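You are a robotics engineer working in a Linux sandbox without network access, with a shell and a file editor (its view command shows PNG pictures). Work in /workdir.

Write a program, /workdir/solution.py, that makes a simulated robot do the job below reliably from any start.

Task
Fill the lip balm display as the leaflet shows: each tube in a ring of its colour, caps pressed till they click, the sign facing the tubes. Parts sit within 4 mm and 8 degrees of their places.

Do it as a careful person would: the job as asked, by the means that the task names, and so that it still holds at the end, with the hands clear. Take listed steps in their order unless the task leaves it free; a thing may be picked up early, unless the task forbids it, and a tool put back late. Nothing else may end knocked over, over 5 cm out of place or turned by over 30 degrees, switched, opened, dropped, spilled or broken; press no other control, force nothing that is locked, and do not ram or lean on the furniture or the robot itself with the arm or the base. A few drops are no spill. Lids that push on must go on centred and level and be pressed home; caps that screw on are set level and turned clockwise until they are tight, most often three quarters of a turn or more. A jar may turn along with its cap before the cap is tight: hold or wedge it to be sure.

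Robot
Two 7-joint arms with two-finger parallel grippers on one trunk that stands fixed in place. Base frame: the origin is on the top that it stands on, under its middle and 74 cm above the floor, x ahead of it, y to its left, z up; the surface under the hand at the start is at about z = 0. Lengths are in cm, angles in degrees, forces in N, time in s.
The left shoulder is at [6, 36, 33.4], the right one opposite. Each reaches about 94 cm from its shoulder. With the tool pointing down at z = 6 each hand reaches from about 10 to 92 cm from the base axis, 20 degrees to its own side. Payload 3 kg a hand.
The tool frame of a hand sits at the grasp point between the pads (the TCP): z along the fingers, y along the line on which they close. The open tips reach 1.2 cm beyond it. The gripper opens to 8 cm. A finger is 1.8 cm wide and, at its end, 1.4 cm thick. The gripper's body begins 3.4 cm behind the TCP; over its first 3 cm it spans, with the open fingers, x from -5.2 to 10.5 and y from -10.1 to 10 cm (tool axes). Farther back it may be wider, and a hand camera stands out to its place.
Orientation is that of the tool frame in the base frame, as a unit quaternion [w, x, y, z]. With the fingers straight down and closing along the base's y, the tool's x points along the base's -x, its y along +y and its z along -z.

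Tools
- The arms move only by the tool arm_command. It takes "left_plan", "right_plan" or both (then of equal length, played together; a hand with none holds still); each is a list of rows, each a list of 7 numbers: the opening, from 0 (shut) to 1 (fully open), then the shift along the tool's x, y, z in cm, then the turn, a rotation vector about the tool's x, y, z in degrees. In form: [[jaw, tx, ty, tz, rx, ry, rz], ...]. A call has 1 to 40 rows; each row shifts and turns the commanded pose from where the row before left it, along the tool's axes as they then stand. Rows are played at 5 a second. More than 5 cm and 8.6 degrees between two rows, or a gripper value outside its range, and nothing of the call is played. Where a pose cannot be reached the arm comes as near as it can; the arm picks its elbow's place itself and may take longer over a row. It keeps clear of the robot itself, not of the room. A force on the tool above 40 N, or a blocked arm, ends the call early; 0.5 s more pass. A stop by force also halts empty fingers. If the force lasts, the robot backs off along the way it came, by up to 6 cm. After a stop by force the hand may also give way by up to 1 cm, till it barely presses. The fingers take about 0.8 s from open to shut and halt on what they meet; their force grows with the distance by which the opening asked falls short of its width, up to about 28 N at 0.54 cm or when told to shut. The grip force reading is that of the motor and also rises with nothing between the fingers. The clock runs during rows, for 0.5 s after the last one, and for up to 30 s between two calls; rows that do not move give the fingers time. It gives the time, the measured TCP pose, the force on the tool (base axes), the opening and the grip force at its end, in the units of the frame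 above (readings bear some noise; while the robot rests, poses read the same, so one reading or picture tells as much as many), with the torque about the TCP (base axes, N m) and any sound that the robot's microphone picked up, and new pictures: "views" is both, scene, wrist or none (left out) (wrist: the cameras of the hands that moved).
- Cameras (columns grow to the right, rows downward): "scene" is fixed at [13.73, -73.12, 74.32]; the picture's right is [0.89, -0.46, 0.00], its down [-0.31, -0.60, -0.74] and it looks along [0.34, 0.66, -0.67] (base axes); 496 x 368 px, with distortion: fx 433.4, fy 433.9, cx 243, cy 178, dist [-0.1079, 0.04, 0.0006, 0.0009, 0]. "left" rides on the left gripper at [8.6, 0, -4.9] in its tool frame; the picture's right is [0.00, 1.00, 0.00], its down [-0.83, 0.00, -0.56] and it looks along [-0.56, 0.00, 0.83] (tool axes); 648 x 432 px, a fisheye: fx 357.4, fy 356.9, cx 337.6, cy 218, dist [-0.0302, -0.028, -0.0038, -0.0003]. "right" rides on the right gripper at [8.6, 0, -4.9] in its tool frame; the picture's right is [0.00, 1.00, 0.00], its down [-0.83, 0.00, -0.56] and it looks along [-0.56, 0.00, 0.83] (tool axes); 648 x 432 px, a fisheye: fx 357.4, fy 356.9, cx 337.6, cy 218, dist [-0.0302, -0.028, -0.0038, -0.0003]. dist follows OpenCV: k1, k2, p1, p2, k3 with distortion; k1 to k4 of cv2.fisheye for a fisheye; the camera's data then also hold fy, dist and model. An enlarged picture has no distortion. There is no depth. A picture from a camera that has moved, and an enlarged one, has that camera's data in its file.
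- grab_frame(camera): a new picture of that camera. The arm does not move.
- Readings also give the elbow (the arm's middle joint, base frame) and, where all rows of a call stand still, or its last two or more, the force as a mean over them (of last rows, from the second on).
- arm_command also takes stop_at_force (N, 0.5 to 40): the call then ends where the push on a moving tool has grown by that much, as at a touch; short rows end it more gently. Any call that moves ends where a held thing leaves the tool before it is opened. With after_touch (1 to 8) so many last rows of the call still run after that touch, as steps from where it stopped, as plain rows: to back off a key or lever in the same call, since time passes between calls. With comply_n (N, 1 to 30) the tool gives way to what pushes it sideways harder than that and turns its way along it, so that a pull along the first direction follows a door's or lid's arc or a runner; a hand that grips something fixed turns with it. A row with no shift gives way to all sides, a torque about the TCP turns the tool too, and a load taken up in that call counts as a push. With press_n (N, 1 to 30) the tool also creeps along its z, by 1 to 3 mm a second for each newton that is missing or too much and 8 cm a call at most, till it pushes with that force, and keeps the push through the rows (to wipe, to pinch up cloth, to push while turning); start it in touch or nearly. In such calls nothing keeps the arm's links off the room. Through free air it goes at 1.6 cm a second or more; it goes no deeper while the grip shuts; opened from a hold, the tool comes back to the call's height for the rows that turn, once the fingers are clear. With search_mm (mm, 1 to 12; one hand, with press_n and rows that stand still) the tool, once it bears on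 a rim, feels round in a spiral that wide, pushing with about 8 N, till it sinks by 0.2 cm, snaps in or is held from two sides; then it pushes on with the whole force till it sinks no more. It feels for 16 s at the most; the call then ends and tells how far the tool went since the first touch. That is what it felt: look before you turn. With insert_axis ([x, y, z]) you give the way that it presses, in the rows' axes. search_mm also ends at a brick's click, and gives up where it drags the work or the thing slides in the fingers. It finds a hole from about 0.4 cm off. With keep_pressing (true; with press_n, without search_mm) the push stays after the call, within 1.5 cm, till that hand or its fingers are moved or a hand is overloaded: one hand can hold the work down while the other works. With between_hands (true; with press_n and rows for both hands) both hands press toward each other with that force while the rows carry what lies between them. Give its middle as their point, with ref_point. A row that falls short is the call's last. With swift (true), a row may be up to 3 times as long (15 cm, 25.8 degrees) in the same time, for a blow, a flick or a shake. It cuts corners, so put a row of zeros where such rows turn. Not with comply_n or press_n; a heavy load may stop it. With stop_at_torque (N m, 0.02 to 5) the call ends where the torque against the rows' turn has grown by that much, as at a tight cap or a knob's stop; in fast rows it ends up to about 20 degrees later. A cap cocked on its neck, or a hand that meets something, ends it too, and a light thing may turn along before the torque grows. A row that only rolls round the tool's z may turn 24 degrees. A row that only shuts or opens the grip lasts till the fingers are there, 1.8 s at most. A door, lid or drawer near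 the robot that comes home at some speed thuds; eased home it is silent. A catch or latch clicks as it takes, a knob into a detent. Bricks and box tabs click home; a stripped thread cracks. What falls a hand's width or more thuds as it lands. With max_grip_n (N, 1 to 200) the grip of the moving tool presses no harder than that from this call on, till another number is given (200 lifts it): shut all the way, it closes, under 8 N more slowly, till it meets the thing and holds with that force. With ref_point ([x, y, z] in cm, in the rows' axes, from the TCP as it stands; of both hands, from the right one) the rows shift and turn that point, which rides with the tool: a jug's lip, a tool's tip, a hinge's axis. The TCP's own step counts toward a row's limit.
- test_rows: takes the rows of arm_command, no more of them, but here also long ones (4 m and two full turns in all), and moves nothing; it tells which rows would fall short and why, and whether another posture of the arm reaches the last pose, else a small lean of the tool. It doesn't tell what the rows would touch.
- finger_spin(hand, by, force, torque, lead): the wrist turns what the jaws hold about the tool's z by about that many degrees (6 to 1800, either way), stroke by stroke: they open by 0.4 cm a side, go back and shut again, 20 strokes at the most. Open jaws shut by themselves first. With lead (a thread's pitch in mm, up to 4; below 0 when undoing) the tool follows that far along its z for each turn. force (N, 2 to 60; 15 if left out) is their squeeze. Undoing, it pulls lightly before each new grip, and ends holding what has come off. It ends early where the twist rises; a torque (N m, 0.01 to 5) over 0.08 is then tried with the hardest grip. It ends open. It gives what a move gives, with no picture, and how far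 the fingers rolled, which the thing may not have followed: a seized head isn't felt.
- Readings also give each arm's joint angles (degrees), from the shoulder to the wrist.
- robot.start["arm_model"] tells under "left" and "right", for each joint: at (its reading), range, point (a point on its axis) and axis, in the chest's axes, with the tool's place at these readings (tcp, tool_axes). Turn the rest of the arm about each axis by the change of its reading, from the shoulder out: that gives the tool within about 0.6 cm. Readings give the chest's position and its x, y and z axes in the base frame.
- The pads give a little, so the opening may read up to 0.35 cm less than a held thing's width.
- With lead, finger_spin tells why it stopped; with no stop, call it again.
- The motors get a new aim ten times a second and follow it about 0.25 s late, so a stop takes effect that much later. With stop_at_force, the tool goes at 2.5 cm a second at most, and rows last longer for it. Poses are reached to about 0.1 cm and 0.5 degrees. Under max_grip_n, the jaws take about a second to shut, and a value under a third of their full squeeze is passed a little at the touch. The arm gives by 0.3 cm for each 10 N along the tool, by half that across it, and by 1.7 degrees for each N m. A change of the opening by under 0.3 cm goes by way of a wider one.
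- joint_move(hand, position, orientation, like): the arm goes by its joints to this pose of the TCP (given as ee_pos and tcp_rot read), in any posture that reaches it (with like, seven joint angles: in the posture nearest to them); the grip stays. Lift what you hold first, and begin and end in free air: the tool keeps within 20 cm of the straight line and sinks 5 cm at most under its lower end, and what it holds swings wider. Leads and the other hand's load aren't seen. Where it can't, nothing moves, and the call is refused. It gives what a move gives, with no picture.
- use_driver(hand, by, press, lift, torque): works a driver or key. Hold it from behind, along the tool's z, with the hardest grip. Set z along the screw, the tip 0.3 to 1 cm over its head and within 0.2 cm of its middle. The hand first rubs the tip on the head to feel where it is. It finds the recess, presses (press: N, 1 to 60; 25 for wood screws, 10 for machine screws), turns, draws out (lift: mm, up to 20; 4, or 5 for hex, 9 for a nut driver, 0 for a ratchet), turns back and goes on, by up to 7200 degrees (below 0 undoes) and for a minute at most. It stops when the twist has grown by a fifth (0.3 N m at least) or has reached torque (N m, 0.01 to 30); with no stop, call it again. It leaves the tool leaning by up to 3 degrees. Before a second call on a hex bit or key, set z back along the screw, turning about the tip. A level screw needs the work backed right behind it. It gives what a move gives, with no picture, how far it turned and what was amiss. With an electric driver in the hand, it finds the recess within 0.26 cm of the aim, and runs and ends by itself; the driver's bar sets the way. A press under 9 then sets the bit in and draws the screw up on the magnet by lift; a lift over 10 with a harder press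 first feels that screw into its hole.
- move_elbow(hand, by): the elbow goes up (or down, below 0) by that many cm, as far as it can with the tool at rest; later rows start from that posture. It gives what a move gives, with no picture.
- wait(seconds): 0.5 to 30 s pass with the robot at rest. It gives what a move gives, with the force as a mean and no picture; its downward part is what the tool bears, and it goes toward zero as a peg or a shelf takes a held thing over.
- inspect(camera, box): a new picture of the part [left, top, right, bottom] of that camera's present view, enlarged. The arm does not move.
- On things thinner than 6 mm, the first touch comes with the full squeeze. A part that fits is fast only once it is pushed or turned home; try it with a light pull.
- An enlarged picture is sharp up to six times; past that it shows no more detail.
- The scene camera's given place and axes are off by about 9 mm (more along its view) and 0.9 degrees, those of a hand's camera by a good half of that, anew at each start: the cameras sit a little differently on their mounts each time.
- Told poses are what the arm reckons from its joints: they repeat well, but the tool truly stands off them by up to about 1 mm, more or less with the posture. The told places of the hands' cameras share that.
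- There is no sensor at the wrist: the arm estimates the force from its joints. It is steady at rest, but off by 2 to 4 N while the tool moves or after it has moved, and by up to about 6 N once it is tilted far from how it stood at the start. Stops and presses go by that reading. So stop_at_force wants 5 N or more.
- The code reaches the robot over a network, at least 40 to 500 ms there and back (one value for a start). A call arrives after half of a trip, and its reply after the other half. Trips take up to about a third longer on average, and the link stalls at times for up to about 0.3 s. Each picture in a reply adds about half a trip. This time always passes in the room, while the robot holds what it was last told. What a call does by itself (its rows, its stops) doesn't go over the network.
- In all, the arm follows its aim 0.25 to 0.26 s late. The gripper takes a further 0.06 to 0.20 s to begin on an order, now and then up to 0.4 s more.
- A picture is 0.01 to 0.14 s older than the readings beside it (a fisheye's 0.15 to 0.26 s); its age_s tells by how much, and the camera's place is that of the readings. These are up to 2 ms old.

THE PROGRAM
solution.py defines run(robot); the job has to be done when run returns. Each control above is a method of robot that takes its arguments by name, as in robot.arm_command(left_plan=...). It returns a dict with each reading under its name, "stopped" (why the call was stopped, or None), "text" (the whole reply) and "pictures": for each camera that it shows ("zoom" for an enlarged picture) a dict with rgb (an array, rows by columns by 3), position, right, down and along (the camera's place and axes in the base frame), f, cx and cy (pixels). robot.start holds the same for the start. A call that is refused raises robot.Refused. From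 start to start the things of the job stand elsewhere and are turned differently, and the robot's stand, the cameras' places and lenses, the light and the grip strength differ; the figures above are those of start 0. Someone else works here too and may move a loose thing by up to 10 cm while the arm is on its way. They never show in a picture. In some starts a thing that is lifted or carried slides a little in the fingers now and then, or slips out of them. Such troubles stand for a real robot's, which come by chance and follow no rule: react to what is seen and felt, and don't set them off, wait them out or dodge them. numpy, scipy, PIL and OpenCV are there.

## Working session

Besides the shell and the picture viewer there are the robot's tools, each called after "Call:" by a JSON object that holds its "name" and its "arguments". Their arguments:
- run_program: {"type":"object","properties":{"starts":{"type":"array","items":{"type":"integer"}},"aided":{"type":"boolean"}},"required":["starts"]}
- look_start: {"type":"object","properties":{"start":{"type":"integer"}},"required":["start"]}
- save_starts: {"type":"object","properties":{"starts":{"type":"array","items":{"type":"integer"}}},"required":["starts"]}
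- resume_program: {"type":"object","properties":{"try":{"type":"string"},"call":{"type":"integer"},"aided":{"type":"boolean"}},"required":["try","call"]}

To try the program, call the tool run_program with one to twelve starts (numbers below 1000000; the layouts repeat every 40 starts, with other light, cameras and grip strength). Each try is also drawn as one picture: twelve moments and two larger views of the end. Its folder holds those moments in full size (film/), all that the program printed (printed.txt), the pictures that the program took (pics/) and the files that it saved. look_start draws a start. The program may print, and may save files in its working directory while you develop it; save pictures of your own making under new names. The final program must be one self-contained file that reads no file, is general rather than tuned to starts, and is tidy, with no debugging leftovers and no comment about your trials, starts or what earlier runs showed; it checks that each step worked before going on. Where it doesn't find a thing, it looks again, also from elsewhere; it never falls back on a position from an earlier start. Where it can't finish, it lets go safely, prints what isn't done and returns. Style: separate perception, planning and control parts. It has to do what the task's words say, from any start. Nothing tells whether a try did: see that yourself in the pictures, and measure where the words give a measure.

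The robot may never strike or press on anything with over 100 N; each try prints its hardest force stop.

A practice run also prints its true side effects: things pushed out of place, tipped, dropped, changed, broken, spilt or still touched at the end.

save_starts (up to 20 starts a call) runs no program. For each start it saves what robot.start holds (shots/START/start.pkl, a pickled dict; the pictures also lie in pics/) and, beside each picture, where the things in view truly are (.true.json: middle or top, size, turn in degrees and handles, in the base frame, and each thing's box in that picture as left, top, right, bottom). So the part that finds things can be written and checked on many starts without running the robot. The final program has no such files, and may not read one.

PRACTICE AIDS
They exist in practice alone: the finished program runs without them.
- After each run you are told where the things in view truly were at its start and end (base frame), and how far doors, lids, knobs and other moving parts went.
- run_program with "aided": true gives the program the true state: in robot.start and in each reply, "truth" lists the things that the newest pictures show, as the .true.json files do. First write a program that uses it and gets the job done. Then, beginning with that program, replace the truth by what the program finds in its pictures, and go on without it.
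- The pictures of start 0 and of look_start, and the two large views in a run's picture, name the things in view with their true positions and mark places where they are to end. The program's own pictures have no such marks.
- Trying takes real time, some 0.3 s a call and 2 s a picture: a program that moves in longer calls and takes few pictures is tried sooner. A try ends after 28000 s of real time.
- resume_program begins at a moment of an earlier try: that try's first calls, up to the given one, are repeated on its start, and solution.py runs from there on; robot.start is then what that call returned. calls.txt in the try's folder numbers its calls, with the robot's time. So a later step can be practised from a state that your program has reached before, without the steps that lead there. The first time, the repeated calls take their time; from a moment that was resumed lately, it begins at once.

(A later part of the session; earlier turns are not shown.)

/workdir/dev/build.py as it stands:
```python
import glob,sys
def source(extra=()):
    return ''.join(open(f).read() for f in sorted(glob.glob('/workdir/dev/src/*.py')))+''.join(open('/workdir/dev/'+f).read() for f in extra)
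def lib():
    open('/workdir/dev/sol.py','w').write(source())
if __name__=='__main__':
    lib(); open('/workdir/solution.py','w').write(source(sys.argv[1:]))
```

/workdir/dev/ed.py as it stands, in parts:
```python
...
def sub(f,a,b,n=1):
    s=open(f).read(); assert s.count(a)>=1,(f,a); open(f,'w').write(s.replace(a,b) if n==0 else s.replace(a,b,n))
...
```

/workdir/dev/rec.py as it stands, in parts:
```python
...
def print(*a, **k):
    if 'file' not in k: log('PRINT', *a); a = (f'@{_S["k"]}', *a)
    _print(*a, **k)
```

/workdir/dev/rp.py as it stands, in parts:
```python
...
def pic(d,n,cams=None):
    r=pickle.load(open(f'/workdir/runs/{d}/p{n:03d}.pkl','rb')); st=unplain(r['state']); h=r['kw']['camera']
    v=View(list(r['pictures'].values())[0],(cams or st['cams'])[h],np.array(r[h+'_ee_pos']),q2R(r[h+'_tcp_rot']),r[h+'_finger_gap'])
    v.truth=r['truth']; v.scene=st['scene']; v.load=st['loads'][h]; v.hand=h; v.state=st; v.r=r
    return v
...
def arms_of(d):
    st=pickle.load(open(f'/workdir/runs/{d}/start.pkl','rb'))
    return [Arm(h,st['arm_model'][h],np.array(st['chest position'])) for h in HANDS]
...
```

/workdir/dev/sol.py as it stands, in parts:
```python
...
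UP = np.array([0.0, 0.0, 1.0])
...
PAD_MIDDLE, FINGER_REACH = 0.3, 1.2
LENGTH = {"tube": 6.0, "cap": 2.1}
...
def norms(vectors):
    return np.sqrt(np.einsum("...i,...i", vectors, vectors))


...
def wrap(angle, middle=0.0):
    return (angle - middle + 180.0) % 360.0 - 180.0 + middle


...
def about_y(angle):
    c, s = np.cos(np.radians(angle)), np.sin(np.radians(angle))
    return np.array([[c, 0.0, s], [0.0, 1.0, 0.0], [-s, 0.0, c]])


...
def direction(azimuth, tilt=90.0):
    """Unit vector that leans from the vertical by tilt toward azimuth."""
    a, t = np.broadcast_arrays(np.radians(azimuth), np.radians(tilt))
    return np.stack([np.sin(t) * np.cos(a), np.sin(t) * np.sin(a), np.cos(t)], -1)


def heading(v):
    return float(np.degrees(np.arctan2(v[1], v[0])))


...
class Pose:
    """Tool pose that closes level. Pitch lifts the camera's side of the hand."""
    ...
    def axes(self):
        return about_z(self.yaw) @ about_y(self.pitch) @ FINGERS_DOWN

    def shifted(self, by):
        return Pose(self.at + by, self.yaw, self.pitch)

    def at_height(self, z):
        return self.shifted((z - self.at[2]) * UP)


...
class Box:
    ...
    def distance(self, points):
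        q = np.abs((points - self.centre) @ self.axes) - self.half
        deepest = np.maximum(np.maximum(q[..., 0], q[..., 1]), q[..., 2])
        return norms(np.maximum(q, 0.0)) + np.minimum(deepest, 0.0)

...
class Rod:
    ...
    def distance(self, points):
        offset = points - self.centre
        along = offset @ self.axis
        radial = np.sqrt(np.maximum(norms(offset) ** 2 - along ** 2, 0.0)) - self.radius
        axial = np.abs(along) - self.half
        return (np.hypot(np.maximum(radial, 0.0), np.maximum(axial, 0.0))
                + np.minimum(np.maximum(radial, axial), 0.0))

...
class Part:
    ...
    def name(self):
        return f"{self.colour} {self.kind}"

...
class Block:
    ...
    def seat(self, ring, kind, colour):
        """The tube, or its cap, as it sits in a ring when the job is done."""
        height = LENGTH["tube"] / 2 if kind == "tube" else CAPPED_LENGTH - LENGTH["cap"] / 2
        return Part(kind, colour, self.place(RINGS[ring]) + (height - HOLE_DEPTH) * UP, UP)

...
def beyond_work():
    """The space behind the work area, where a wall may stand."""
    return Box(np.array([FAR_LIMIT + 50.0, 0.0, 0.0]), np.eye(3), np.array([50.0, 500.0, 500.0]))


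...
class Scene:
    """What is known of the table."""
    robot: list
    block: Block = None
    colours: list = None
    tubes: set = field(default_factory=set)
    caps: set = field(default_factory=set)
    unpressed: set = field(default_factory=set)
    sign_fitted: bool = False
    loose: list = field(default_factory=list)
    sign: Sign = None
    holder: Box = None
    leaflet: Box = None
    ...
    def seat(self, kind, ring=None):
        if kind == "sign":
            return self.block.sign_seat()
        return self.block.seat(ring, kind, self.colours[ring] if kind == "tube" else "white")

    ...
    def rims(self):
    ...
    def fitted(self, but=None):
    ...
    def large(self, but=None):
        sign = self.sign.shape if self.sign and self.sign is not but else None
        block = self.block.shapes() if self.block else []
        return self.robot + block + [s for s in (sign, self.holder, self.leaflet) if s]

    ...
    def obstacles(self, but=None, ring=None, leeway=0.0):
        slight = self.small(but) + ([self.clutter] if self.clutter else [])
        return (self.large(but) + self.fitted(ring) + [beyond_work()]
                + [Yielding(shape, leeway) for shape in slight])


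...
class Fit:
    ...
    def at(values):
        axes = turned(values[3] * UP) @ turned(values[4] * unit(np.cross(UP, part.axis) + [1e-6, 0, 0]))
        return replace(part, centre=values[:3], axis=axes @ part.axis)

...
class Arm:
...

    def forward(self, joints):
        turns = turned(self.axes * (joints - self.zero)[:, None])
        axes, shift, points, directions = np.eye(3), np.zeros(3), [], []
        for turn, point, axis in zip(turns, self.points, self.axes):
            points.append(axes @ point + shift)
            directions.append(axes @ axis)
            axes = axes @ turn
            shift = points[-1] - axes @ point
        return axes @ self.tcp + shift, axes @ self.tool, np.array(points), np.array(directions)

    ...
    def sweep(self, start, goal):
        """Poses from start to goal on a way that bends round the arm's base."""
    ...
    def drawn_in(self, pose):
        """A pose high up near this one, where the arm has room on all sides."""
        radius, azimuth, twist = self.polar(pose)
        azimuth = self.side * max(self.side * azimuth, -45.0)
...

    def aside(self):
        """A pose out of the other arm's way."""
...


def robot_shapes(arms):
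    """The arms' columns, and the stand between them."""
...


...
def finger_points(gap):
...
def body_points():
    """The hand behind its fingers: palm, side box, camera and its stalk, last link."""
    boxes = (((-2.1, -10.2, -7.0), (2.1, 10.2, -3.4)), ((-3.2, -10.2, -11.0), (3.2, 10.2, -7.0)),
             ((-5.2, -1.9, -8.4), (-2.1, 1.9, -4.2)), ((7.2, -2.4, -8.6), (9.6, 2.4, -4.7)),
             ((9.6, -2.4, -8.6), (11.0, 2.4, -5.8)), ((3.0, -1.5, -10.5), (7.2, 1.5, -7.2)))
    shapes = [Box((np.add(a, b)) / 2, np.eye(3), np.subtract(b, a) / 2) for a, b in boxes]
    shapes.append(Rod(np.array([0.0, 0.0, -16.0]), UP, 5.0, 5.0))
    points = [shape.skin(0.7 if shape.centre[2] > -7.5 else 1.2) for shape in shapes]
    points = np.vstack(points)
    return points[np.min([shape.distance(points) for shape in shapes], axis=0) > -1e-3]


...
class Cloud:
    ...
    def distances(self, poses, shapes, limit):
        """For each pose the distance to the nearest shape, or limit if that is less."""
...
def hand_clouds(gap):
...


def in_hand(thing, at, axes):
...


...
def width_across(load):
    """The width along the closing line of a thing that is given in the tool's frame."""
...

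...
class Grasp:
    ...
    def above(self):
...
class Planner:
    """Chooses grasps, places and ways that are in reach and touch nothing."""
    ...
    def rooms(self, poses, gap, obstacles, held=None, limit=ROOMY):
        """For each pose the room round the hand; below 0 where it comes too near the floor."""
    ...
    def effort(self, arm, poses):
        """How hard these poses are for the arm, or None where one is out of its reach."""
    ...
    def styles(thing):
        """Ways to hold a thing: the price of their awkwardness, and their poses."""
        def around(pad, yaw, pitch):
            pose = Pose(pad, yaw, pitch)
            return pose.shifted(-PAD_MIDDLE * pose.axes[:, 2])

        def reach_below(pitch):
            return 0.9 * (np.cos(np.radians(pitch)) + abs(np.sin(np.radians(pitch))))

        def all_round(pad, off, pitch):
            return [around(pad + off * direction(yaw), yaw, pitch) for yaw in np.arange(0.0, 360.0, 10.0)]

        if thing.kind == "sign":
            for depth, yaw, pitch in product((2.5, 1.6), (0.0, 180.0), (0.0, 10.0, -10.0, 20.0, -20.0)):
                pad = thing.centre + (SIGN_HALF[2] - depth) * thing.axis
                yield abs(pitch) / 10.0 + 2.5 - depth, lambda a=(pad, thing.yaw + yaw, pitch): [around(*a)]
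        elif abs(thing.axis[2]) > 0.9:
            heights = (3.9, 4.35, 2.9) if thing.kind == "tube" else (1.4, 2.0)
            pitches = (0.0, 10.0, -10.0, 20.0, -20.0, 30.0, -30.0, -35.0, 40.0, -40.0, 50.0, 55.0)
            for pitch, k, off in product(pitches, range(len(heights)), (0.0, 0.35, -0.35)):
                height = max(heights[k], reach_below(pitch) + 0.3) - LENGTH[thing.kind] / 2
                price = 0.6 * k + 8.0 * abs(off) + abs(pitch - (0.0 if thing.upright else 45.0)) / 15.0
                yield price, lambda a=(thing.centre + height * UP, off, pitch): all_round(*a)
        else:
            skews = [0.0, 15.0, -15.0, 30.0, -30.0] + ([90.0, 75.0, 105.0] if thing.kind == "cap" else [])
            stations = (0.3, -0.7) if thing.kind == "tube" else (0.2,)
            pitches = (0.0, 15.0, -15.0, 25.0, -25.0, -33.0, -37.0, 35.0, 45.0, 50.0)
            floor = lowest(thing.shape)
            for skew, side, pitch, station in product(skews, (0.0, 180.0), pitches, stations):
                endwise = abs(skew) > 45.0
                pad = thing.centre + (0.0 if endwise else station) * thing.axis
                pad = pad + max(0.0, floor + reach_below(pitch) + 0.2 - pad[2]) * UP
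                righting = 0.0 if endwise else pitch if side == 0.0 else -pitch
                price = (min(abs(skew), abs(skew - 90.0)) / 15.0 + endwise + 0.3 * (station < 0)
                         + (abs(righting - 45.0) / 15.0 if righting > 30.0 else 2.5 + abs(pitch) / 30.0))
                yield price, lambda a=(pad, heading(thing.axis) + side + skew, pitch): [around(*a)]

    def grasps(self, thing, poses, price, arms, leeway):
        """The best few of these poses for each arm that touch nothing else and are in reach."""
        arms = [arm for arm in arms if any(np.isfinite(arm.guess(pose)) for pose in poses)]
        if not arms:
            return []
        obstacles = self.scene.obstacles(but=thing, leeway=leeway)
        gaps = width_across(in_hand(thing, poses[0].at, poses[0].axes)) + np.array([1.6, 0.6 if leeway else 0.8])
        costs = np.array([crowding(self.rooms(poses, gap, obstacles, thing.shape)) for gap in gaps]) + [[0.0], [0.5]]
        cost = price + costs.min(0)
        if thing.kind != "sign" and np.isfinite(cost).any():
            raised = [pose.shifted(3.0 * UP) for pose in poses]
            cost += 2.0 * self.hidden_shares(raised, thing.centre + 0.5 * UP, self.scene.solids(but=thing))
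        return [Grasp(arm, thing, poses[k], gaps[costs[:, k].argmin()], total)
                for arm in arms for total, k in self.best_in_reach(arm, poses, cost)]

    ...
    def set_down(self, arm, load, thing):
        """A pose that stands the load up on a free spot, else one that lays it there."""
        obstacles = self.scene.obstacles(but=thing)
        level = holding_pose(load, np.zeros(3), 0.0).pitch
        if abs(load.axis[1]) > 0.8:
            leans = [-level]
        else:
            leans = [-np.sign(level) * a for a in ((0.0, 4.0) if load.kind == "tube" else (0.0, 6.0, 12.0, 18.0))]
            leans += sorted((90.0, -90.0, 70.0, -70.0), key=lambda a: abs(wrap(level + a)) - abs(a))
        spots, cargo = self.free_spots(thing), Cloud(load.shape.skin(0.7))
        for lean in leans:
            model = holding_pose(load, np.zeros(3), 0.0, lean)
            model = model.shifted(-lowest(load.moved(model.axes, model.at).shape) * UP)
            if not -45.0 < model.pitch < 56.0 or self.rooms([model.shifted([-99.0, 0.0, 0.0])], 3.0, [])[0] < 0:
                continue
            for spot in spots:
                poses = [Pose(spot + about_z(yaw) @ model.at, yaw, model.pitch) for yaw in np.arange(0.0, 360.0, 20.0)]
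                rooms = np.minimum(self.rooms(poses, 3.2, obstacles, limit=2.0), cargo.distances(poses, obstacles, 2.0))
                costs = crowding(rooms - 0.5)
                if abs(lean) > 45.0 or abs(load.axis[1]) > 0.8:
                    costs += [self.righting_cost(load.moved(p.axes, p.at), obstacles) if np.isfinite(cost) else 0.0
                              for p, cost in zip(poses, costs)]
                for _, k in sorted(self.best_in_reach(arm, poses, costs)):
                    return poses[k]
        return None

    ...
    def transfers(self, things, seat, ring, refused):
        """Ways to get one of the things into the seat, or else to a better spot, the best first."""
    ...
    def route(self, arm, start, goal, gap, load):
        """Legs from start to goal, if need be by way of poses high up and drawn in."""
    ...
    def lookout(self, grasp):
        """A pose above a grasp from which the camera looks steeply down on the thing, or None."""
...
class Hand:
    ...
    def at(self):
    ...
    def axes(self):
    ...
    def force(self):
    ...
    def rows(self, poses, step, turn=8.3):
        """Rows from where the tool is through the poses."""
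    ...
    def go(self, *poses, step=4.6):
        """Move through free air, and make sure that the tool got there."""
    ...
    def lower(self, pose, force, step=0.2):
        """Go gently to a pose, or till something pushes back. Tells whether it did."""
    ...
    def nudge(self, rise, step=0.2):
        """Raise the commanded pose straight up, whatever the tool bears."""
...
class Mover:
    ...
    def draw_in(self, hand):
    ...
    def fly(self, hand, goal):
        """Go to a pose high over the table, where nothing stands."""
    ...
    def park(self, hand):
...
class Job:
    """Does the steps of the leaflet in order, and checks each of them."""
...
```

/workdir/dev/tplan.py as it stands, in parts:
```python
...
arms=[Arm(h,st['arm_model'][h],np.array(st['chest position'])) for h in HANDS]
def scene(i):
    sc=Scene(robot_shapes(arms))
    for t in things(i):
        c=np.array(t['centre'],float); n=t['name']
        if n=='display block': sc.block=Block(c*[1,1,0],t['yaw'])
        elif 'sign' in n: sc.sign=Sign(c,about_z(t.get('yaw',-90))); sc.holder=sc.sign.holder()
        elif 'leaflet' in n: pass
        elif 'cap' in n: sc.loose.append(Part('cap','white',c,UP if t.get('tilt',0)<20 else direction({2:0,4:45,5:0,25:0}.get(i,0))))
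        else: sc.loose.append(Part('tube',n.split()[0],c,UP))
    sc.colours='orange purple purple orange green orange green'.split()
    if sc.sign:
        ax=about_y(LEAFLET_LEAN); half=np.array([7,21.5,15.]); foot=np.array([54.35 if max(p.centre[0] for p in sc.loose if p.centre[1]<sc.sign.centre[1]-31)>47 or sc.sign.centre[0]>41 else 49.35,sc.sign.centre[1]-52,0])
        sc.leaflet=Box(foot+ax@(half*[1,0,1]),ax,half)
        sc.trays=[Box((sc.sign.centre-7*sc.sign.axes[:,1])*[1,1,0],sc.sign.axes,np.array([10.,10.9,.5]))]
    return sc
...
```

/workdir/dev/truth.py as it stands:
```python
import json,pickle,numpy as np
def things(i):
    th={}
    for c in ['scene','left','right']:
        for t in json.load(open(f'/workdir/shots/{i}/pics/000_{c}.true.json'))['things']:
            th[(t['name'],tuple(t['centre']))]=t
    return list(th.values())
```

```bash
cd /workdir/dev; cat ed.py; cat > e8.py <<'E'
from ed import *
sub(G,'''    robot: list
    block: Block = None''','''    robot: list
    berths: list = field(default_factory=list)
    block: Block = None''')
sub(G,"return (self.large(but) + self.fitted(ring) + [beyond_work()]","return (self.large(but) + self.fitted(ring) + self.berths + [beyond_work()]")
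sub(L,'''    def forward(self, joints):''','''    def berth(self):
        """The space round the column that the robot keeps the hands' bodies out of."""
        return Rod(np.array([*self.shoulder[:2], 22.0]), UP, 9.8, 17.0)

    def forward(self, joints):''')
sub(L,'''        """Ways to hold a thing: the price of their awkwardness, and their poses."""
        def around(pad, yaw, pitch):
            pose = Pose(pad, yaw, pitch)
            return pose.shifted(-PAD_MIDDLE * pose.axes[:, 2])
''','''        """Ways to hold a thing: the price of their awkwardness, and their poses.

        Where the hand cannot get over a part, it stands aside and one finger rakes the part in.
        """
        def around(pad, yaw, pitch, rake=0.0):
            pose = Pose(pad, yaw, pitch)
            return pose.shifted(rake * pose.axes[:, 1] - PAD_MIDDLE * pose.axes[:, 2])
''')
sub(L,'''        def all_round(pad, off, pitch):
            return [around(pad + off * direction(yaw), yaw, pitch) for yaw in np.arange(0.0, 360.0, 10.0)]
''','''        def all_round(pad, off, pitch, rake):
            return [around(pad + off * direction(yaw), yaw, pitch, rake) for yaw in np.arange(0.0, 360.0, 10.0)]

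        def rakes(pitch):
            return (0.0, 1.2, -1.2, 2.4, -2.4) if abs(pitch) > 28.0 else (0.0,)
''')
sub(L,'''            heights = (3.9, 4.35, 2.9) if thing.kind == "tube" else (1.4, 2.0)
            pitches = (0.0, 10.0, -10.0, 20.0, -20.0, 30.0, -30.0, -35.0, 40.0, -40.0, 50.0, 55.0)
            for pitch, k, off in product(pitches, range(len(heights)), (0.0, 0.35, -0.35)):
                height = max(heights[k], reach_below(pitch) + 0.3) - LENGTH[thing.kind] / 2
                price = 0.6 * k + 8.0 * abs(off) + abs(pitch - (0.0 if thing.upright else 45.0)) / 15.0
                yield price, lambda a=(thing.centre + height * UP, off, pitch): all_round(*a)
''','''            heights = (3.9, 4.35, 2.9) if thing.kind == "tube" else (1.4, 2.0)
            pitches = (0.0, 10.0, -10.0, 20.0, -20.0, 30.0, -30.0, -35.0, 40.0, -40.0, -45.0, 50.0, 55.0, 65.0)
            for pitch, k, off in product(pitches, range(len(heights)), (0.0, 0.35, -0.35)):
                height = max(heights[k], reach_below(pitch) + 0.3) - LENGTH[thing.kind] / 2
                price = 0.6 * k + 8.0 * abs(off) + abs(pitch - (0.0 if thing.upright else 45.0)) / 15.0
                for rake in rakes(pitch) if thing.kind == "cap" else (0.0,):
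                    yield price + 2.0 * abs(rake), lambda a=(thing.centre + height * UP, off, pitch, rake): all_round(*a)
''')
sub(L,'''                yield price, lambda a=(pad, heading(thing.axis) + side + skew, pitch): [around(*a)]
''','''                yaw = heading(thing.axis) + side + skew
                for rake in rakes(pitch):
                    yield price + 3.0 * abs(rake), lambda a=(pad, yaw, pitch, rake): [around(*a)]
''')
sub(L,'''        gaps = width_across(in_hand(thing, poses[0].at, poses[0].axes)) + np.array([1.6, 0.6 if leeway else 0.8])
''','''        between = in_hand(thing, poses[0].at, poses[0].axes)
        gaps = width_across(between) + 2.0 * abs(between.centre[1]) + np.array([1.6, 0.6 if leeway else 0.8])
        gaps = np.minimum(gaps, 8.0)
''')
sub(L,"if not -45.0 < model.pitch < 56.0","if not -50.0 < model.pitch < 68.0")
sub(C,"Scene(robot_shapes(arms))","Scene(robot_shapes(arms), [arm.berth() for arm in arms])")
sub('/workdir/dev/tplan.py',"sc=Scene(robot_shapes(arms))","sc=Scene(robot_shapes(arms),[a.berth() for a in arms])")
E
python e8.py; cat > t5.py <<'E'
from tplan import *
for i in map(int,sys.argv[1:]):
  sc=scene(i); pl=Planner(arms,sc)
  for p in list(sc.loose):
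    r=min(np.hypot(*(p.centre-a.shoulder)[:2]) for a in arms)
    if r>15.1: continue
    ring=6 if p.kind=='cap' else sc.colours.index(p.colour)
    t0=time.time(); tr=pl.transfers([p],sc.seat(p.kind,ring),ring,lambda t:False)
    print(i,p.name,p.centre,f'r{r:.1f} {time.time()-t0:.0f}s',len(tr))
    for t in tr[:3]:
        g=t.grasp; lo=pl.lookout(g); b=in_hand(p,g.pose.at,g.pose.axes).centre
        a=min(arms,key=lambda a:norms(a.shoulder-p.centre)); o=g.pose.at-a.shoulder
        print('   ',g.arm.name,f'r{np.hypot(*o[:2]):.1f} off{wrap(2*(g.pose.yaw-heading(o)))/2:.0f} p{g.pose.pitch} z{g.pose.at[2]:.1f} gap{g.gap:.1f} c{t.cost:.1f}',b,t.seats,lo is not None, pl.route(g.arm,g.arm.aside(),lo or g.above,3.,None) is not None, pl.route(g.arm,g.above,t.goal.shifted(4*UP),3.,None) is not None)
E
OMP_NUM_THREADS=1 python t5.py 4 8 9 10 12 13 17 19 20 23 27 33 38
```

```text
G,P,L,C=['/workdir/dev/src/'+f for f in ('1_geometry.py','2_perception.py','3_planning.py','4_control.py')]
def sub(f,a,b,n=1):
    s=open(f).read(); assert s.count(a)>=1,(f,a); open(f,'w').write(s.replace(a,b) if n==0 else s.replace(a,b,n))
def cut(f,a,b,new):
    s=open(f).read(); i=s.index(a); j=s.index(b,i) if b else len(s); open(f,'w').write(s[:i]+new+s[j:])
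4 white cap [18.6 32.6  0.8] r13.1 2s 1
    right r14.1 off-48 p50.0 z1.6 gap6.5 c13.7 [-0.5 -1.2  0.7] False False True True
8 green tube [ 21.  -35.7   3. ] r15.0 2s 12
    right r15.2 off-21 p-45.0 z4.1 gap3.2 c4.7 [0.6 0.  0.9] False True True True
    right r15.2 off-11 p-45.0 z4.1 gap3.2 c4.7 [0.6 0.  0.9] False True True True
    left r15.2 off29 p-45.0 z4.1 gap3.2 c4.8 [0.6 0.  0.9] False True True True
9 orange tube [ 20.6 -34.5   3. ] r14.7 2s 12
    left r14.9 off24 p-45.0 z4.1 gap3.2 c4.6 [ 0.6 -0.   0.9] False True True True
    left r14.9 off14 p-45.0 z4.1 gap3.2 c4.7 [0.6 0.  0.9] False True True True
    left r14.9 off24 p-40.0 z4.1 gap3.2 c4.7 [ 0.6 -0.   1. ] False True True True
10 white cap [18.  36.2  1.1] r12.0 7s 2
    left r13.8 off46 p50.0 z2.2 gap8.0 c11.9 [-0.7  2.4  0.9] False False True True
    right r13.8 off-48 p50.0 z2.2 gap8.0 c13.0 [-0.7 -2.4  0.9] False False True True
12 white cap [17.4 26.9  1.1] r14.6 1s 6
    right r14.7 off28 p-30.0 z1.8 gap3.2 c5.3 [0.2 0.  0.7] True True True True
    right r14.7 off38 p-30.0 z1.8 gap3.2 c5.4 [0.2 0.  0.7] True True True True
    right r14.7 off-11 p-20.0 z1.8 gap2.4 c6.5 [0.1 0.  0.7] True False True True
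13 white cap [16.  31.3  1.1] r11.1 23s 0
17 white cap [17.1 32.6  1.1] r11.6 14s 1
    right r13.7 off-49 p50.0 z2.2 gap8.0 c16.6 [-0.5 -2.4  1.2] False False True True
19 white cap [18.6 37.9  1.1] r12.7 2s 4
    left r13.0 off-8 p50.0 z2.2 gap3.2 c7.1 [-0.7  0.   0.9] False False True True
    left r13.0 off1 p50.0 z2.2 gap3.2 c7.2 [-0.7 -0.   0.9] False False True True
    left r13.0 off31 p55.0 z2.2 gap3.2 c7.4 [-0.8 -0.   0.8] False False True True
20 orange tube [ 15.6 -26.2   3. ] r13.7 1s 6
    left r13.9 off4 p-30.0 z4.2 gap3.2 c5.4 [0.5 0.  1.1] True True True True
    left r13.9 off14 p-30.0 z4.2 gap3.2 c5.5 [0.5 0.  1.1] True True True True
    left r13.8 off4 p-20.0 z4.2 gap3.2 c6.0 [0.3 0.  1.1] True False True True
23 green tube [ 20.9 -37.7   3. ] r15.0 2s 9
    right r15.2 off-23 p-45.0 z4.1 gap3.2 c4.7 [0.6 0.  0.9] False True True True
    right r15.2 off-13 p-45.0 z4.1 gap3.2 c4.7 [0.6 0.  0.9] False True True True
    left r15.2 off26 p-40.0 z4.1 gap3.2 c5.1 [0.6 0.  1. ] False True True True
27 white cap [14.2 25.2  1.1] r13.6 1s 4
    right r13.7 off3 p-30.0 z1.8 gap3.2 c4.9 [0.2 0.  0.7] True True True True
    right r13.7 off-7 p-30.0 z1.8 gap3.2 c5.0 [0.2 0.  0.7] True True True True
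    right r13.7 off3 p-20.0 z1.8 gap3.2 c5.8 [0.1 0.  0.7] True False True True
33 green tube [ 17.1 -28.2   3. ] r13.6 2s 10
    left r13.7 off5 p-35.0 z4.1 gap3.2 c4.7 [0.5 0.  1. ] False True True True
    left r13.8 off5 p-40.0 z4.1 gap3.2 c4.8 [0.6 0.  1. ] False True True True
    left r13.7 off-5 p-35.0 z4.1 gap3.2 c4.8 [0.5 0.  1. ] False True True True
38 purple tube [ 16.7 -30.5   3. ] r12.0 2s 6
    left r12.2 off-17 p-45.0 z4.1 gap3.2 c5.8 [0.6 0.  0.9] False False True True
    left r12.2 off-17 p-40.0 z4.1 gap3.2 c6.1 [0.6 0.  1. ] False False True True
    left r12.2 off-27 p-45.0 z4.1 gap3.2 c6.3 [0.6 0.  0.9] False False False False
38 white cap [20.7 34.5  1.1] r14.8 2s 2
    left r14.9 off-53 p50.0 z2.2 gap3.2 c7.1 [-0.7  0.   0.9] False False True True
    right r14.9 off-53 p50.0 z2.2 gap3.2 c8.6 [-0.7  0.   0.9] False False True True
```

```bash
cd /workdir/dev; cat > tmp1.py <<'E'
from tplan import *
sc=scene(13); pl=Planner(arms,sc); cap=[p for p in sc.loose if abs(p.centre[0]-16)<.2][0]
ob=sc.obstacles(but=cap); rows=[]
for price,f in pl.styles(cap):
    poses=f(); b=in_hand(cap,poses[0].at,poses[0].axes); gap=min(8,width_across(b)+2*abs(b.centre[1])+.8)
    r=pl.rooms(poses,gap,ob,cap.shape,limit=2); 
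    fi,bo=hand_clouds(round(gap,1))
    for k in np.argsort(-r)[:2]:
        p=poses[k]; o=p.at-arms[0].shoulder
        rows.append((r[k],price,p.pitch,round(wrap(2*(p.yaw-heading(o)))/2),np.hypot(*o[:2]),p.at[2],b.centre,gap,fi.distances([p],ob,2)[0],bo.distances([p],ob,2)[0],[pl.effort(a,[p]) for a in arms],[pl.effort(a,[p.shifted(8*UP)]) for a in arms]))
for r in sorted(rows,key=lambda r:-r[0])[:14]: print(*[np.round(x,2) if not isinstance(x,list) else [None if e is None else round(e,1) for e in x] for x in r])
E
OMP_NUM_THREADS=1 python tmp1.py
```

```text
-0.0 7.2 -30.0 1 11.52 1.84 [-0.1 -1.2  0.9] 4.84 1.9 -0.0 [None, None] [None, None]
-0.0 7.8 -30.0 1 11.52 2.31 [ 0.2 -1.2  1.3] 4.84 1.98 -0.0 [None, None] [None, None]
-0.01 4.4 -30.0 -11 11.36 1.84 [0.2 1.2 0.7] 4.84 1.13 -0.01 [None, None] [None, None]
-0.01 5.0 -30.0 -11 11.36 2.31 [0.5 1.2 1.1] 4.84 1.44 -0.01 [None, None] [None, None]
-0.01 7.2 -30.0 11 11.72 1.84 [-0.1 -1.2  0.9] 4.84 2.0 -0.01 [None, None] [None, None]
-0.01 7.8 -30.0 11 11.72 2.31 [ 0.2 -1.2  1.3] 4.84 1.8 -0.01 [None, None] [None, None]
-0.01 6.33 50.0 -20 11.63 2.24 [-0.7 -1.2  0.9] 4.84 0.82 -0.01 [np.float64(1.0), np.float64(1.3)] [None, np.float64(2.0)]
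-0.02 11.53 50.0 -7 11.67 2.24 [-0.5 -2.4  1.2] 7.24 0.81 -0.02 [np.float64(1.0), np.float64(1.2)] [None, np.float64(1.8)]
-0.04 10.53 -35.0 -51 13.18 2.3 [0.3 2.4 1.3] 7.24 0.04 -0.04 [None, None] [None, None]
-0.05 11.53 50.0 51 13.23 2.24 [-0.5  2.4  1.2] 7.24 0.64 -0.05 [None, None] [None, np.float64(2.1)]
-0.05 10.53 -35.0 -12 10.79 2.3 [ 0.3 -2.4  1.3] 7.24 1.21 -0.05 [None, None] [None, None]
-0.05 9.6 -30.0 7 11.61 1.84 [-0.1 -2.4  0.9] 7.24 1.9 -0.05 [None, None] [None, None]
-0.05 10.2 -30.0 7 11.61 2.31 [ 0.2 -2.4  1.3] 7.24 1.98 -0.05 [None, None] [None, None]
-0.06 8.13 -35.0 -28 10.87 2.3 [ 0.3 -1.2  1.3] 4.84 0.28 -0.06 [None, None] [None, None]
```

```bash
cd /workdir/dev; cat > tmp1.py <<'E'
from tplan import *
sc=scene(13); pl=Planner(arms,sc); cap=[p for p in sc.loose if abs(p.centre[0]-16)<.2][0]
B=body_points(); base=arms[0].shoulder; print(sc.trays[0].centre)
for pitch,z in ((55,2.24),(58,2.5),(50,1.8),(-33,1.7)):
  for off in (-45,-35,-25,0,25,35,45):
    s=''
    for rake in (0,1.2,2.4,2.8):
        yaw=-25+off+(180 if pitch<0 else 0); fw=.55*(1 if pitch>0 else -1)
        best=None
        for sg in (1,-1):
            p=Pose(cap.centre*[1,1,0]+z*UP+fw*direction(yaw)+sg*rake*direction(yaw+90),yaw,pitch)
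            P=p.at+B@p.axes.T; F=p.at+finger_points(round(min(8,2.44+2*rake),1))@p.axes.T
            r=(np.hypot(*(P-base)[:,:2].T).min(),np.hypot(*(F-base)[:,:2].T).min(),min(s_.distance(P).min() for s_ in sc.rims()+sc.trays),''.join('-' if pl.effort(a,[p,p.shifted(3*UP)]) is None else a.name[0] for a in arms))
            if best is None or r[0]>best[0]: best=r
        s+=' | b%.1f f%.1f t%.1f %s'%best
    print(pitch,off,s)
E
OMP_NUM_THREADS=1 python tmp1.py
```

```text
[31.5 34.8  0. ]
55 -45  | b8.6 f8.6 t0.8 l- | b9.4 f8.6 t-0.2 l- | b10.0 f8.6 t-0.2 l- | b10.0 f8.6 t-0.2 l-
55 -35  | b8.9 f8.9 t-0.2 l- | b9.5 f8.9 t-0.2 lr | b10.2 f8.9 t-0.2 lr | b10.4 f8.9 t-0.2 lr
55 -25  | b9.2 f9.3 t-0.2 lr | b9.6 f9.3 t-0.2 lr | b10.1 f9.3 t-0.2 lr | b10.3 f9.3 t-0.2 lr
55 0  | b10.0 f10.2 t-0.2 lr | b9.9 f10.2 t-0.2 lr | b9.9 f10.2 t-0.2 lr | b10.0 f10.2 t-0.2 lr
55 25  | b9.2 f9.3 t-0.1 -- | b9.6 f9.3 t-0.1 -- | b10.1 f9.3 t-0.1 -- | b10.3 f9.3 t-0.1 --
55 35  | b8.9 f8.9 t-0.1 -- | b9.5 f8.9 t-0.1 -- | b10.2 f8.9 t-0.1 -- | b10.4 f8.9 t-0.1 --
55 45  | b8.6 f8.6 t-0.1 -- | b9.4 f8.6 t-0.1 -- | b9.9 f8.6 t-0.1 -- | b9.9 f8.6 t-0.1 --
58 -45  | b9.1 f8.6 t0.7 l- | b9.8 f8.6 t-0.2 l- | b10.2 f8.6 t-0.2 l- | b10.2 f8.6 t-0.2 l-
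58 -35  | b9.4 f8.9 t-0.2 lr | b9.9 f8.9 t-0.2 lr | b10.6 f8.9 t-0.2 lr | b10.8 f8.9 t-0.2 lr
58 -25  | b9.7 f9.3 t-0.2 lr | b10.1 f9.3 t-0.2 lr | b10.6 f9.3 t-0.2 lr | b10.7 f9.3 t-0.2 lr
58 0  | b10.5 f10.2 t-0.2 lr | b10.5 f10.2 t-0.2 lr | b10.5 f10.2 t-0.2 lr | b10.5 f10.2 t-0.2 lr
58 25  | b9.7 f9.3 t-0.2 -- | b10.1 f9.3 t-0.2 -- | b10.6 f9.3 t-0.2 -- | b10.7 f9.3 t-0.2 --
58 35  | b9.4 f8.9 t-0.2 -- | b9.9 f8.9 t-0.2 -- | b10.6 f8.9 t-0.2 -- | b10.9 f8.9 t-0.2 --
58 45  | b9.1 f8.6 t-0.2 -- | b9.8 f8.6 t-0.2 -- | b10.1 f8.6 t-0.2 -- | b10.1 f8.6 t-0.2 --
50 -45  | b7.9 f8.6 t0.8 -- | b8.8 f8.6 t-0.1 -- | b9.7 f8.6 t-0.1 -- | b9.7 f8.6 t-0.1 l-
50 -35  | b8.0 f8.9 t-0.1 -- | b8.7 f8.9 t-0.1 l- | b9.4 f8.9 t-0.1 lr | b9.7 f8.9 t-0.2 lr
50 -25  | b8.3 f9.3 t-0.1 lr | b8.7 f9.3 t-0.2 lr | b9.2 f9.3 t-0.2 lr | b9.4 f9.3 t-0.1 lr
50 0  | b9.0 f10.2 t-0.1 lr | b9.0 f10.2 t-0.2 lr | b9.0 f10.2 t0.0 lr | b9.0 f10.2 t-0.2 lr
50 25  | b8.3 f9.3 t0.0 -- | b8.7 f9.3 t0.0 -- | b9.2 f9.3 t0.0 -- | b9.4 f9.3 t0.0 --
50 35  | b8.0 f8.9 t0.0 -- | b8.7 f8.9 t0.0 -- | b9.4 f8.9 t0.0 -- | b9.7 f8.9 t0.0 --
50 45  | b7.9 f8.6 t0.0 -- | b8.8 f8.6 t0.0 -- | b9.6 f8.6 t0.0 -- | b9.6 f8.6 t0.0 --
-33 -45  | b8.5 f8.7 t0.8 -- | b8.5 f8.7 t0.7 -- | b8.5 f8.7 t0.5 -- | b8.5 f8.7 t0.4 --
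-33 -35  | b8.7 f9.0 t0.3 -- | b9.4 f9.0 t-0.0 -- | b9.7 f9.0 t-0.1 -- | b9.7 f9.0 t-0.2 --
-33 -25  | b8.9 f9.4 t-0.1 -- | b9.4 f9.4 t-0.2 -- | b9.9 f9.4 t-0.2 -- | b10.2 f9.4 t-0.2 --
-33 0  | b9.5 f10.3 t-0.2 -- | b9.5 f10.3 t-0.2 -- | b9.5 f10.3 t-0.1 -- | b9.6 f10.3 t-0.2 --
-33 25  | b8.9 f9.4 t-0.1 -- | b9.4 f9.4 t-0.1 -- | b9.9 f9.4 t-0.1 -- | b10.2 f9.4 t-0.1 -r
-33 35  | b8.7 f9.0 t-0.1 -- | b9.4 f9.0 t-0.1 -- | b9.7 f9.0 t-0.1 -- | b9.7 f9.0 t-0.1 --
-33 45  | b8.4 f8.7 t-0.1 -- | b8.4 f8.7 t-0.1 -- | b8.4 f8.7 t-0.1 -- | b8.4 f8.7 t-0.1 --
```

```bash
cd /workdir/dev; cat > x2.py <<'E'
def run(robot):
    job=Job(robot); L,R=job.hands; mv=job.mover
    mv.park(L); mv.draw_in(R); R.opening=3.
    B=np.vstack([body_points(),finger_points(3.0)])
    for yaw,pitches in ((-90,(45,50,55,60,65,72)),(90,(-30,-35,-40,-45,-52))):
        mv.fly(R,Pose(np.array([49.,-40.,30.]),yaw,0.))
        for pitch in pitches:
            p=Pose(np.array([49.,-40.,0.]),yaw,pitch); low=-(B@p.axes.T)[:,2].min()
            try:
                R.go(p.at_height(10.)); R.go(p.at_height(low+1.2),step=1.5)
                hit=R.lower(p.at_height(low-2.5),5.,0.1)
                print(yaw,pitch,'model %.2f'%low,hit,R.at,R.force.round(1),R.reading['right_wrist_torque'],round(R.pose.pitch,1))
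                R.nudge(6.,1.)
            except Trouble as e: print(pitch,e,R.at)
E
python build.py x2.py
```

```text
(no output)
```

Call:
{"name": "run_program", "arguments": {"starts": [133], "aided": true}}

```text
start 133: the program ran to its end; ended at 137 s after 50 calls; force stops 0; side effects: none; picture: runs/017_start133/film.png
truly, at the start (base frame, cm): display block middle [28.8, -4.4, 2.3], turned -1.0 degrees; orange lip balm middle [22.8, -25.5, 3.5], turned 116.0 degrees; purple lip balm middle [29.6, -32.0, 3.5], turned -164.0 degrees; purple lip balm middle [43.3, -6.1, 3.0], turned -51.0 degrees; green lip balm middle [42.9, -12.0, 3.0], turned 85.0 degrees; orange lip balm middle [23.2, -21.6, 3.5], turned -158.0 degrees; lip balm sign middle [38.5, 35.3, 6.5], turned -86.0 degrees; lip balm cap middle [20.1, 7.6, 1.1], turned 28.0 degrees; lip balm cap middle [34.3, 21.4, 1.1], turned -52.0 degrees; lip balm cap middle [34.2, 42.6, 1.6], turned -172.0 degrees; lip balm cap middle [30.1, 16.6, 1.1], turned 152.0 degrees; lip balm cap middle [34.9, 34.9, 1.6], turned -127.0 degrees; lip balm cap middle [45.4, 17.0, 1.1], turned 127.0 degrees; display leaflet middle [57.3, -6.9, 13.3], turned -89.0 degrees; pink sock middle [56.5, 25.8, 1.6], its own corners (two of the hem, then the upper outer ends) [[63.4, 24.8, 1.0], [52.7, 23.8, 4.9], [60.8, 25.7, 0.2], [60.9, 20.2, 0.9]], the middle of its top edge [56.1, 30.2, 0.1], 40% lying open; yellow parts tray middle [31.5, -24.5, 1.0], turned -90.0 degrees
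truly, at the end (base frame, cm): display block middle [28.8, -4.4, 2.3], turned -1.0 degrees; orange lip balm middle [22.8, -25.5, 3.5], turned 116.0 degrees; purple lip balm middle [29.6, -32.0, 3.5], turned -164.0 degrees; purple lip balm middle [43.3, -6.1, 3.0], turned -51.0 degrees; orange lip balm middle [17.2, -18.3, 3.0], turned 92.0 degrees; green lip balm middle [42.9, -12.0, 3.0], turned 85.0 degrees; orange lip balm middle [23.2, -21.6, 3.5], turned -158.0 degrees; green lip balm middle [13.5, -15.5, 3.0], turned 152.0 degrees; lip balm sign middle [38.5, 35.3, 6.5], turned -86.0 degrees; lip balm cap middle [34.3, 21.4, 1.1], turned -52.0 degrees; lip balm cap middle [34.2, 42.6, 1.6], turned -172.0 degrees; lip balm cap middle [30.1, 16.6, 1.1], turned 152.0 degrees; lip balm cap middle [34.9, 34.9, 1.6], turned -127.0 degrees; lip balm cap middle [45.4, 17.0, 1.1], turned 127.0 degrees; green face cloth middle [27.9, -47.5, 3.1], its own corners [[30.6, -43.0, 0.3], [20.6, -44.2, 0.3], [21.8, -52.5, 0.3], [38.4, -46.8, 0.5]], 18% lying open; yellow parts tray middle [31.5, -24.5, 1.0], turned -90.0 degrees
-90 45 model 1.49 True [ 48.95 -40.1    1.48] [-2.8  0.2  0.7] [0.0, -0.07, -0.07] 44.6
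-90 50 model 1.46 True [ 48.99 -40.08   1.49] [-2.  -0.9  0.7] [0.21, 0.08, 0.1] 49.9
-90 55 model 1.85 True [ 49.02 -39.91   1.66] [-2.5  0.7  1.4] [0.01, 0.06, -0.14] 54.9
-90 60 model 2.40 True [ 49.   -39.95   2.2 ] [-1.8  0.6  1.3] [0.03, -0.06, 0.16] 59.8
-90 65 model 2.94 True [ 49.   -39.89   2.77] [-2.8 -0.2 -0.1] [0.13, 0.04, -0.1] 64.9
-90 72 model 3.65 True [ 49.   -40.04   3.52] [-2.6  0.8  1.4] [-0.06, 0.15, -0.06] 71.7
90 -30 model 1.49 True [ 48.99 -40.04   1.5 ] [-0.5  0.3 -0.2] [0.07, -0.02, 0.05] -29.8
90 -35 model 1.66 True [ 49.05 -40.04   1.49] [-1.4  0.7  0.5] [-0.03, 0.01, -0.04] -34.8
90 -40 model 2.63 True [ 48.97 -39.92   2.42] [-0.3 -0.2  0.2] [0.11, 0.26, 0.13] -40.2
90 -45 model 3.68 True [ 49.06 -39.96   3.26] [-1.1 -0.4  0.6] [0.09, 0.02, 0.09] -44.9
90 -52 model 5.10 True [ 48.98 -40.04   4.49] [-1.  -0.2  0.8] [-0.02, 0.22, 0.01] -52.1
```

```bash
cd /workdir/dev; cat > e8.py <<'E'
from ed import *
sub(L,'''             ((-5.2, -1.9, -8.4), (-2.1, 1.9, -4.2)), ((7.2, -2.4, -8.6), (9.6, 2.4, -4.7)),
             ((9.6, -2.4, -8.6), (11.0, 2.4, -5.8)), ((3.0, -1.5, -10.5), (7.2, 1.5, -7.2)))
    shapes = [Box((np.add(a, b)) / 2, np.eye(3), np.subtract(b, a) / 2) for a, b in boxes]
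''','''             ((-5.2, -1.9, -8.4), (-2.1, 1.9, -4.6)), ((7.2, -1.5, -8.6), (9.6, 1.5, -4.9)),
             ((3.0, -1.5, -10.5), (7.2, 1.5, -7.2)))
    shapes = [Box((np.add(a, b)) / 2, np.eye(3), np.subtract(b, a) / 2) for a, b in boxes]
    shapes.append(Box(np.array([9.33, 0.0, -7.0]), about_y(-34.0), np.array([1.4, 1.5, 1.6])))
''')
sub(L,"UP, 9.8, 17.0)","UP, 10.15, 17.0)")
sub(L,"(0.0, 1.2, -1.2, 2.4, -2.4)","(0.0, 1.0, -1.0, 2.0, -2.0, 2.8, -2.8)")
E
python e8.py; cat > t6.py <<'E'
from rp import *
for d,n in (('015_start133',98),('015_start130',103)):
    arms=arms_of(d); sc=pic(d,n).scene; sc.berths=[a.berth() for a in arms]; pl=Planner(arms,sc)
    print([(t.centre,t.half,round(heading(t.axes[:,0]))) for t in sc.trays])
    for p in sc.loose:
        t0=time.time(); tr=pl.transfers([p],sc.seat('cap',6),6,lambda t:False)
        print(d,p.name,p.centre,f'{time.time()-t0:.0f}s',len(tr))
        for t in tr[:5]:
            g=t.grasp; lo=pl.lookout(g); b=in_hand(p,g.pose.at,g.pose.axes).centre
            a=min(arms,key=lambda a:norms(a.shoulder-p.centre)); o=g.pose.at-a.shoulder
            print('   ',g.arm.name,f'r{np.hypot(*o[:2]):.1f} off{wrap(2*(g.pose.yaw-heading(o)))/2:.0f} p{g.pose.pitch} z{g.pose.at[2]:.1f} gap{g.gap:.1f} c{t.cost:.1f}',b,t.seats,lo is not None, pl.route(g.arm,g.arm.aside(),lo or g.above,3.,None) is not None, pl.route(g.arm,g.above,t.goal.shifted(4*UP),3.,None) is not None)
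E
OMP_NUM_THREADS=1 python t6.py & OMP_NUM_THREADS=1 python t5.py 4 10 13 17 19 38; wait
```

```text
[(array([ 31.62, -24.5 ,   0.  ]), array([10.  , 11.12,  0.5 ]), 90), (array([31.66, 34.72,  0.  ]), array([11.02, 10.06,  0.5 ]), 4)]
015_start133 white cap [15.96 31.25  1.05] 16s 1
    right r13.3 off-43 p50.0 z2.2 gap8.0 c17.1 [-0.5  -2.8   1.18] False False False False
[(array([ 30.83, -19.32,   0.  ]), array([10.18, 11.13,  0.5 ]), 87), (array([31.5, 38.5,  0. ]), array([11. , 10. ,  0.5]), 0)]
015_start130 white cap [17.85 36.25  1.05] 6s 1
    right r14.0 off-49 p50.0 z2.2 gap8.0 c14.2 [-0.73 -2.8   0.91] False False True True
4 white cap [18.6 32.6  0.8] r13.1 1s 2
    left r13.3 off-29 p50.0 z1.6 gap3.7 c8.5 [-0.5  0.   0.7] False False True True
    right r13.3 off-29 p50.0 z1.6 gap3.7 c9.4 [-0.5  0.   0.7] False False True True
10 white cap [18.  36.2  1.1] r12.0 7s 1
    right r14.1 off-49 p50.0 z2.2 gap8.0 c13.9 [-0.7 -2.8  0.9] False False True True
13 white cap [16.  31.3  1.1] r11.1 17s 1
    right r13.3 off-43 p50.0 z2.2 gap8.0 c17.1 [-0.5 -2.8  1.2] False False False False
17 white cap [17.1 32.6  1.1] r11.6 12s 1
    right r13.6 off46 p50.0 z2.2 gap8.0 c14.0 [-0.7  2.8  0.9] False False True True
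19 white cap [18.6 37.9  1.1] r12.7 2s 3
    left r12.9 off41 p55.0 z2.2 gap3.2 c6.9 [-0.8 -0.   0.8] False False False False
    left r13.0 off-8 p50.0 z2.2 gap3.2 c7.3 [-0.7  0.   0.9] False False True True
    left r13.0 off31 p55.0 z2.2 gap3.2 c7.6 [-0.8 -0.   0.8] False False False False
38 purple tube [ 16.7 -30.5   3. ] r12.0 1s 6
    left r12.2 off-17 p-45.0 z4.1 gap3.2 c5.8 [0.6 0.  0.9] False False False False
    left r12.2 off-17 p-40.0 z4.1 gap3.2 c6.3 [0.6 0.  1. ] False False False False
    left r12.2 off-27 p-45.0 z4.1 gap3.2 c6.7 [0.6 0.  0.9] False False False False
38 white cap [20.7 34.5  1.1] r14.8 3s 7
    left r15.6 off38 p50.0 z2.2 gap5.2 c7.5 [-0.7  1.   0.9] False True True True
    left r15.7 off48 p50.0 z2.2 gap5.2 c7.6 [-0.7  1.   0.9] False True True True
    right r14.4 off-30 p50.0 z2.2 gap5.2 c8.5 [-0.7  1.   0.9] False False True True
```

```bash
cd /workdir/dev; cat > tmp1.py <<'E'
from tplan import *
for i,x,ring in ((38,16.7,1),(19,18.6,6),(13,16.0,6)):
    sc=scene(i); pl=Planner(arms,sc); p=[p for p in sc.loose if abs(p.centre[0]-x)<.1][0]
    g=pl.transfers([p],sc.seat(p.kind,ring),ring,lambda t:False)[0].grasp
    ob=sc.obstacles(); print(i,g.above.at,g.pose.yaw,g.pose.pitch)
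    for z in (0,3,8):
        q=g.above.shifted(z*UP); print(z,[[(type(s).__name__,np.round(s.centre).tolist(),round(float(c.distances([q],[s],1.5)[0]),2)) for s in ob if c.distances([q],[s],1.5)[0]<1.5] for c in hand_clouds(3.0)])
        sw=g.arm.sweep(g.arm.drawn_in(q),q)
        print('   ',[round(float(hand_clouds(3.0)[1].distances([p],ob,3)[0]),1) for p in sw])
E
OMP_NUM_THREADS=1 python tmp1.py
```

```text
38 [ 16.9 -30.5   8.3] 190.0 -45.0
0 [[('Rod', [6.0, -36.0, 22.0], 0.09), ('Yielding', [17.0, -30.0, 3.0], 1.06)], [('Rod', [6.0, -36.0, 22.0], 1.25)]]
    [3.0, 3.0, 3.0, 3.0, 3.0, 3.0, 3.0, 3.0, 3.0, 3.0, 3.0, 3.0, 3.0, 1.2]
3 [[('Rod', [6.0, -36.0, 22.0], 0.09)], [('Rod', [6.0, -36.0, 22.0], 1.25)]]
    [3.0, 3.0, 3.0, 3.0, 3.0, 3.0, 3.0, 3.0, 3.0, 3.0, 3.0, 3.0, 3.0, 1.2]
8 [[('Rod', [6.0, -36.0, 22.0], 0.09)], [('Rod', [6.0, -36.0, 22.0], 1.25)]]
    [3.0, 3.0, 3.0, 3.0, 3.0, 3.0, 3.0, 3.0, 3.0, 3.0, 3.0, 3.0, 1.2]
19 [18.8 38.1  4.4] 50.0 55.0
0 [[('Rod', [6.0, 36.0, 22.0], 0.34), ('Yielding', [19.0, 38.0, 1.0], 1.06)], [('Rod', [6.0, 36.0, 22.0], 0.66)]]
    [3.0, 3.0, 3.0, 3.0, 3.0, 3.0, 3.0, 3.0, 3.0, 2.9, 1.7, 0.7]
3 [[('Rod', [6.0, 36.0, 22.0], -0.18)], [('Rod', [6.0, 36.0, 22.0], 0.66)]]
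    [3.0, 3.0, 3.0, 3.0, 3.0, 3.0, 3.0, 3.0, 3.0, 2.9, 1.7, 0.7]
8 [[('Rod', [6.0, 36.0, 22.0], -0.18)], [('Rod', [6.0, 36.0, 22.0], 0.66)]]
    [3.0, 3.0, 3.0, 3.0, 3.0, 3.0, 3.0, 3.0, 3.0, 1.8, 0.7]
13 [18.7 32.2  4.4] 300.0 50.0
0 [[('Rod', [6.0, 36.0, 22.0], 0.54), ('Yielding', [16.0, 31.0, 1.0], 0.8)], [('Rod', [6.0, 36.0, 22.0], 0.35)]]
    [3.0, 3.0, 3.0, 3.0, 3.0, 3.0, 3.0, 3.0, 3.0, 3.0, 2.6, 3.0, 3.0, 2.4, 0.3]
3 [[('Rod', [6.0, 36.0, 22.0], 0.1)], [('Rod', [6.0, 36.0, 22.0], 0.35)]]
    [3.0, 3.0, 3.0, 3.0, 3.0, 3.0, 3.0, 3.0, 3.0, 3.0, 3.0, 3.0, 3.0, 2.4, 0.3]
8 [[('Rod', [6.0, 36.0, 22.0], 0.1)], [('Rod', [6.0, 36.0, 33.0], 1.2), ('Rod', [6.0, 36.0, 22.0], 0.35)]]
    [3.0, 3.0, 3.0, 3.0, 3.0, 3.0, 3.0, 3.0, 3.0, 3.0, 3.0, 3.0, 2.5, 0.3]
```

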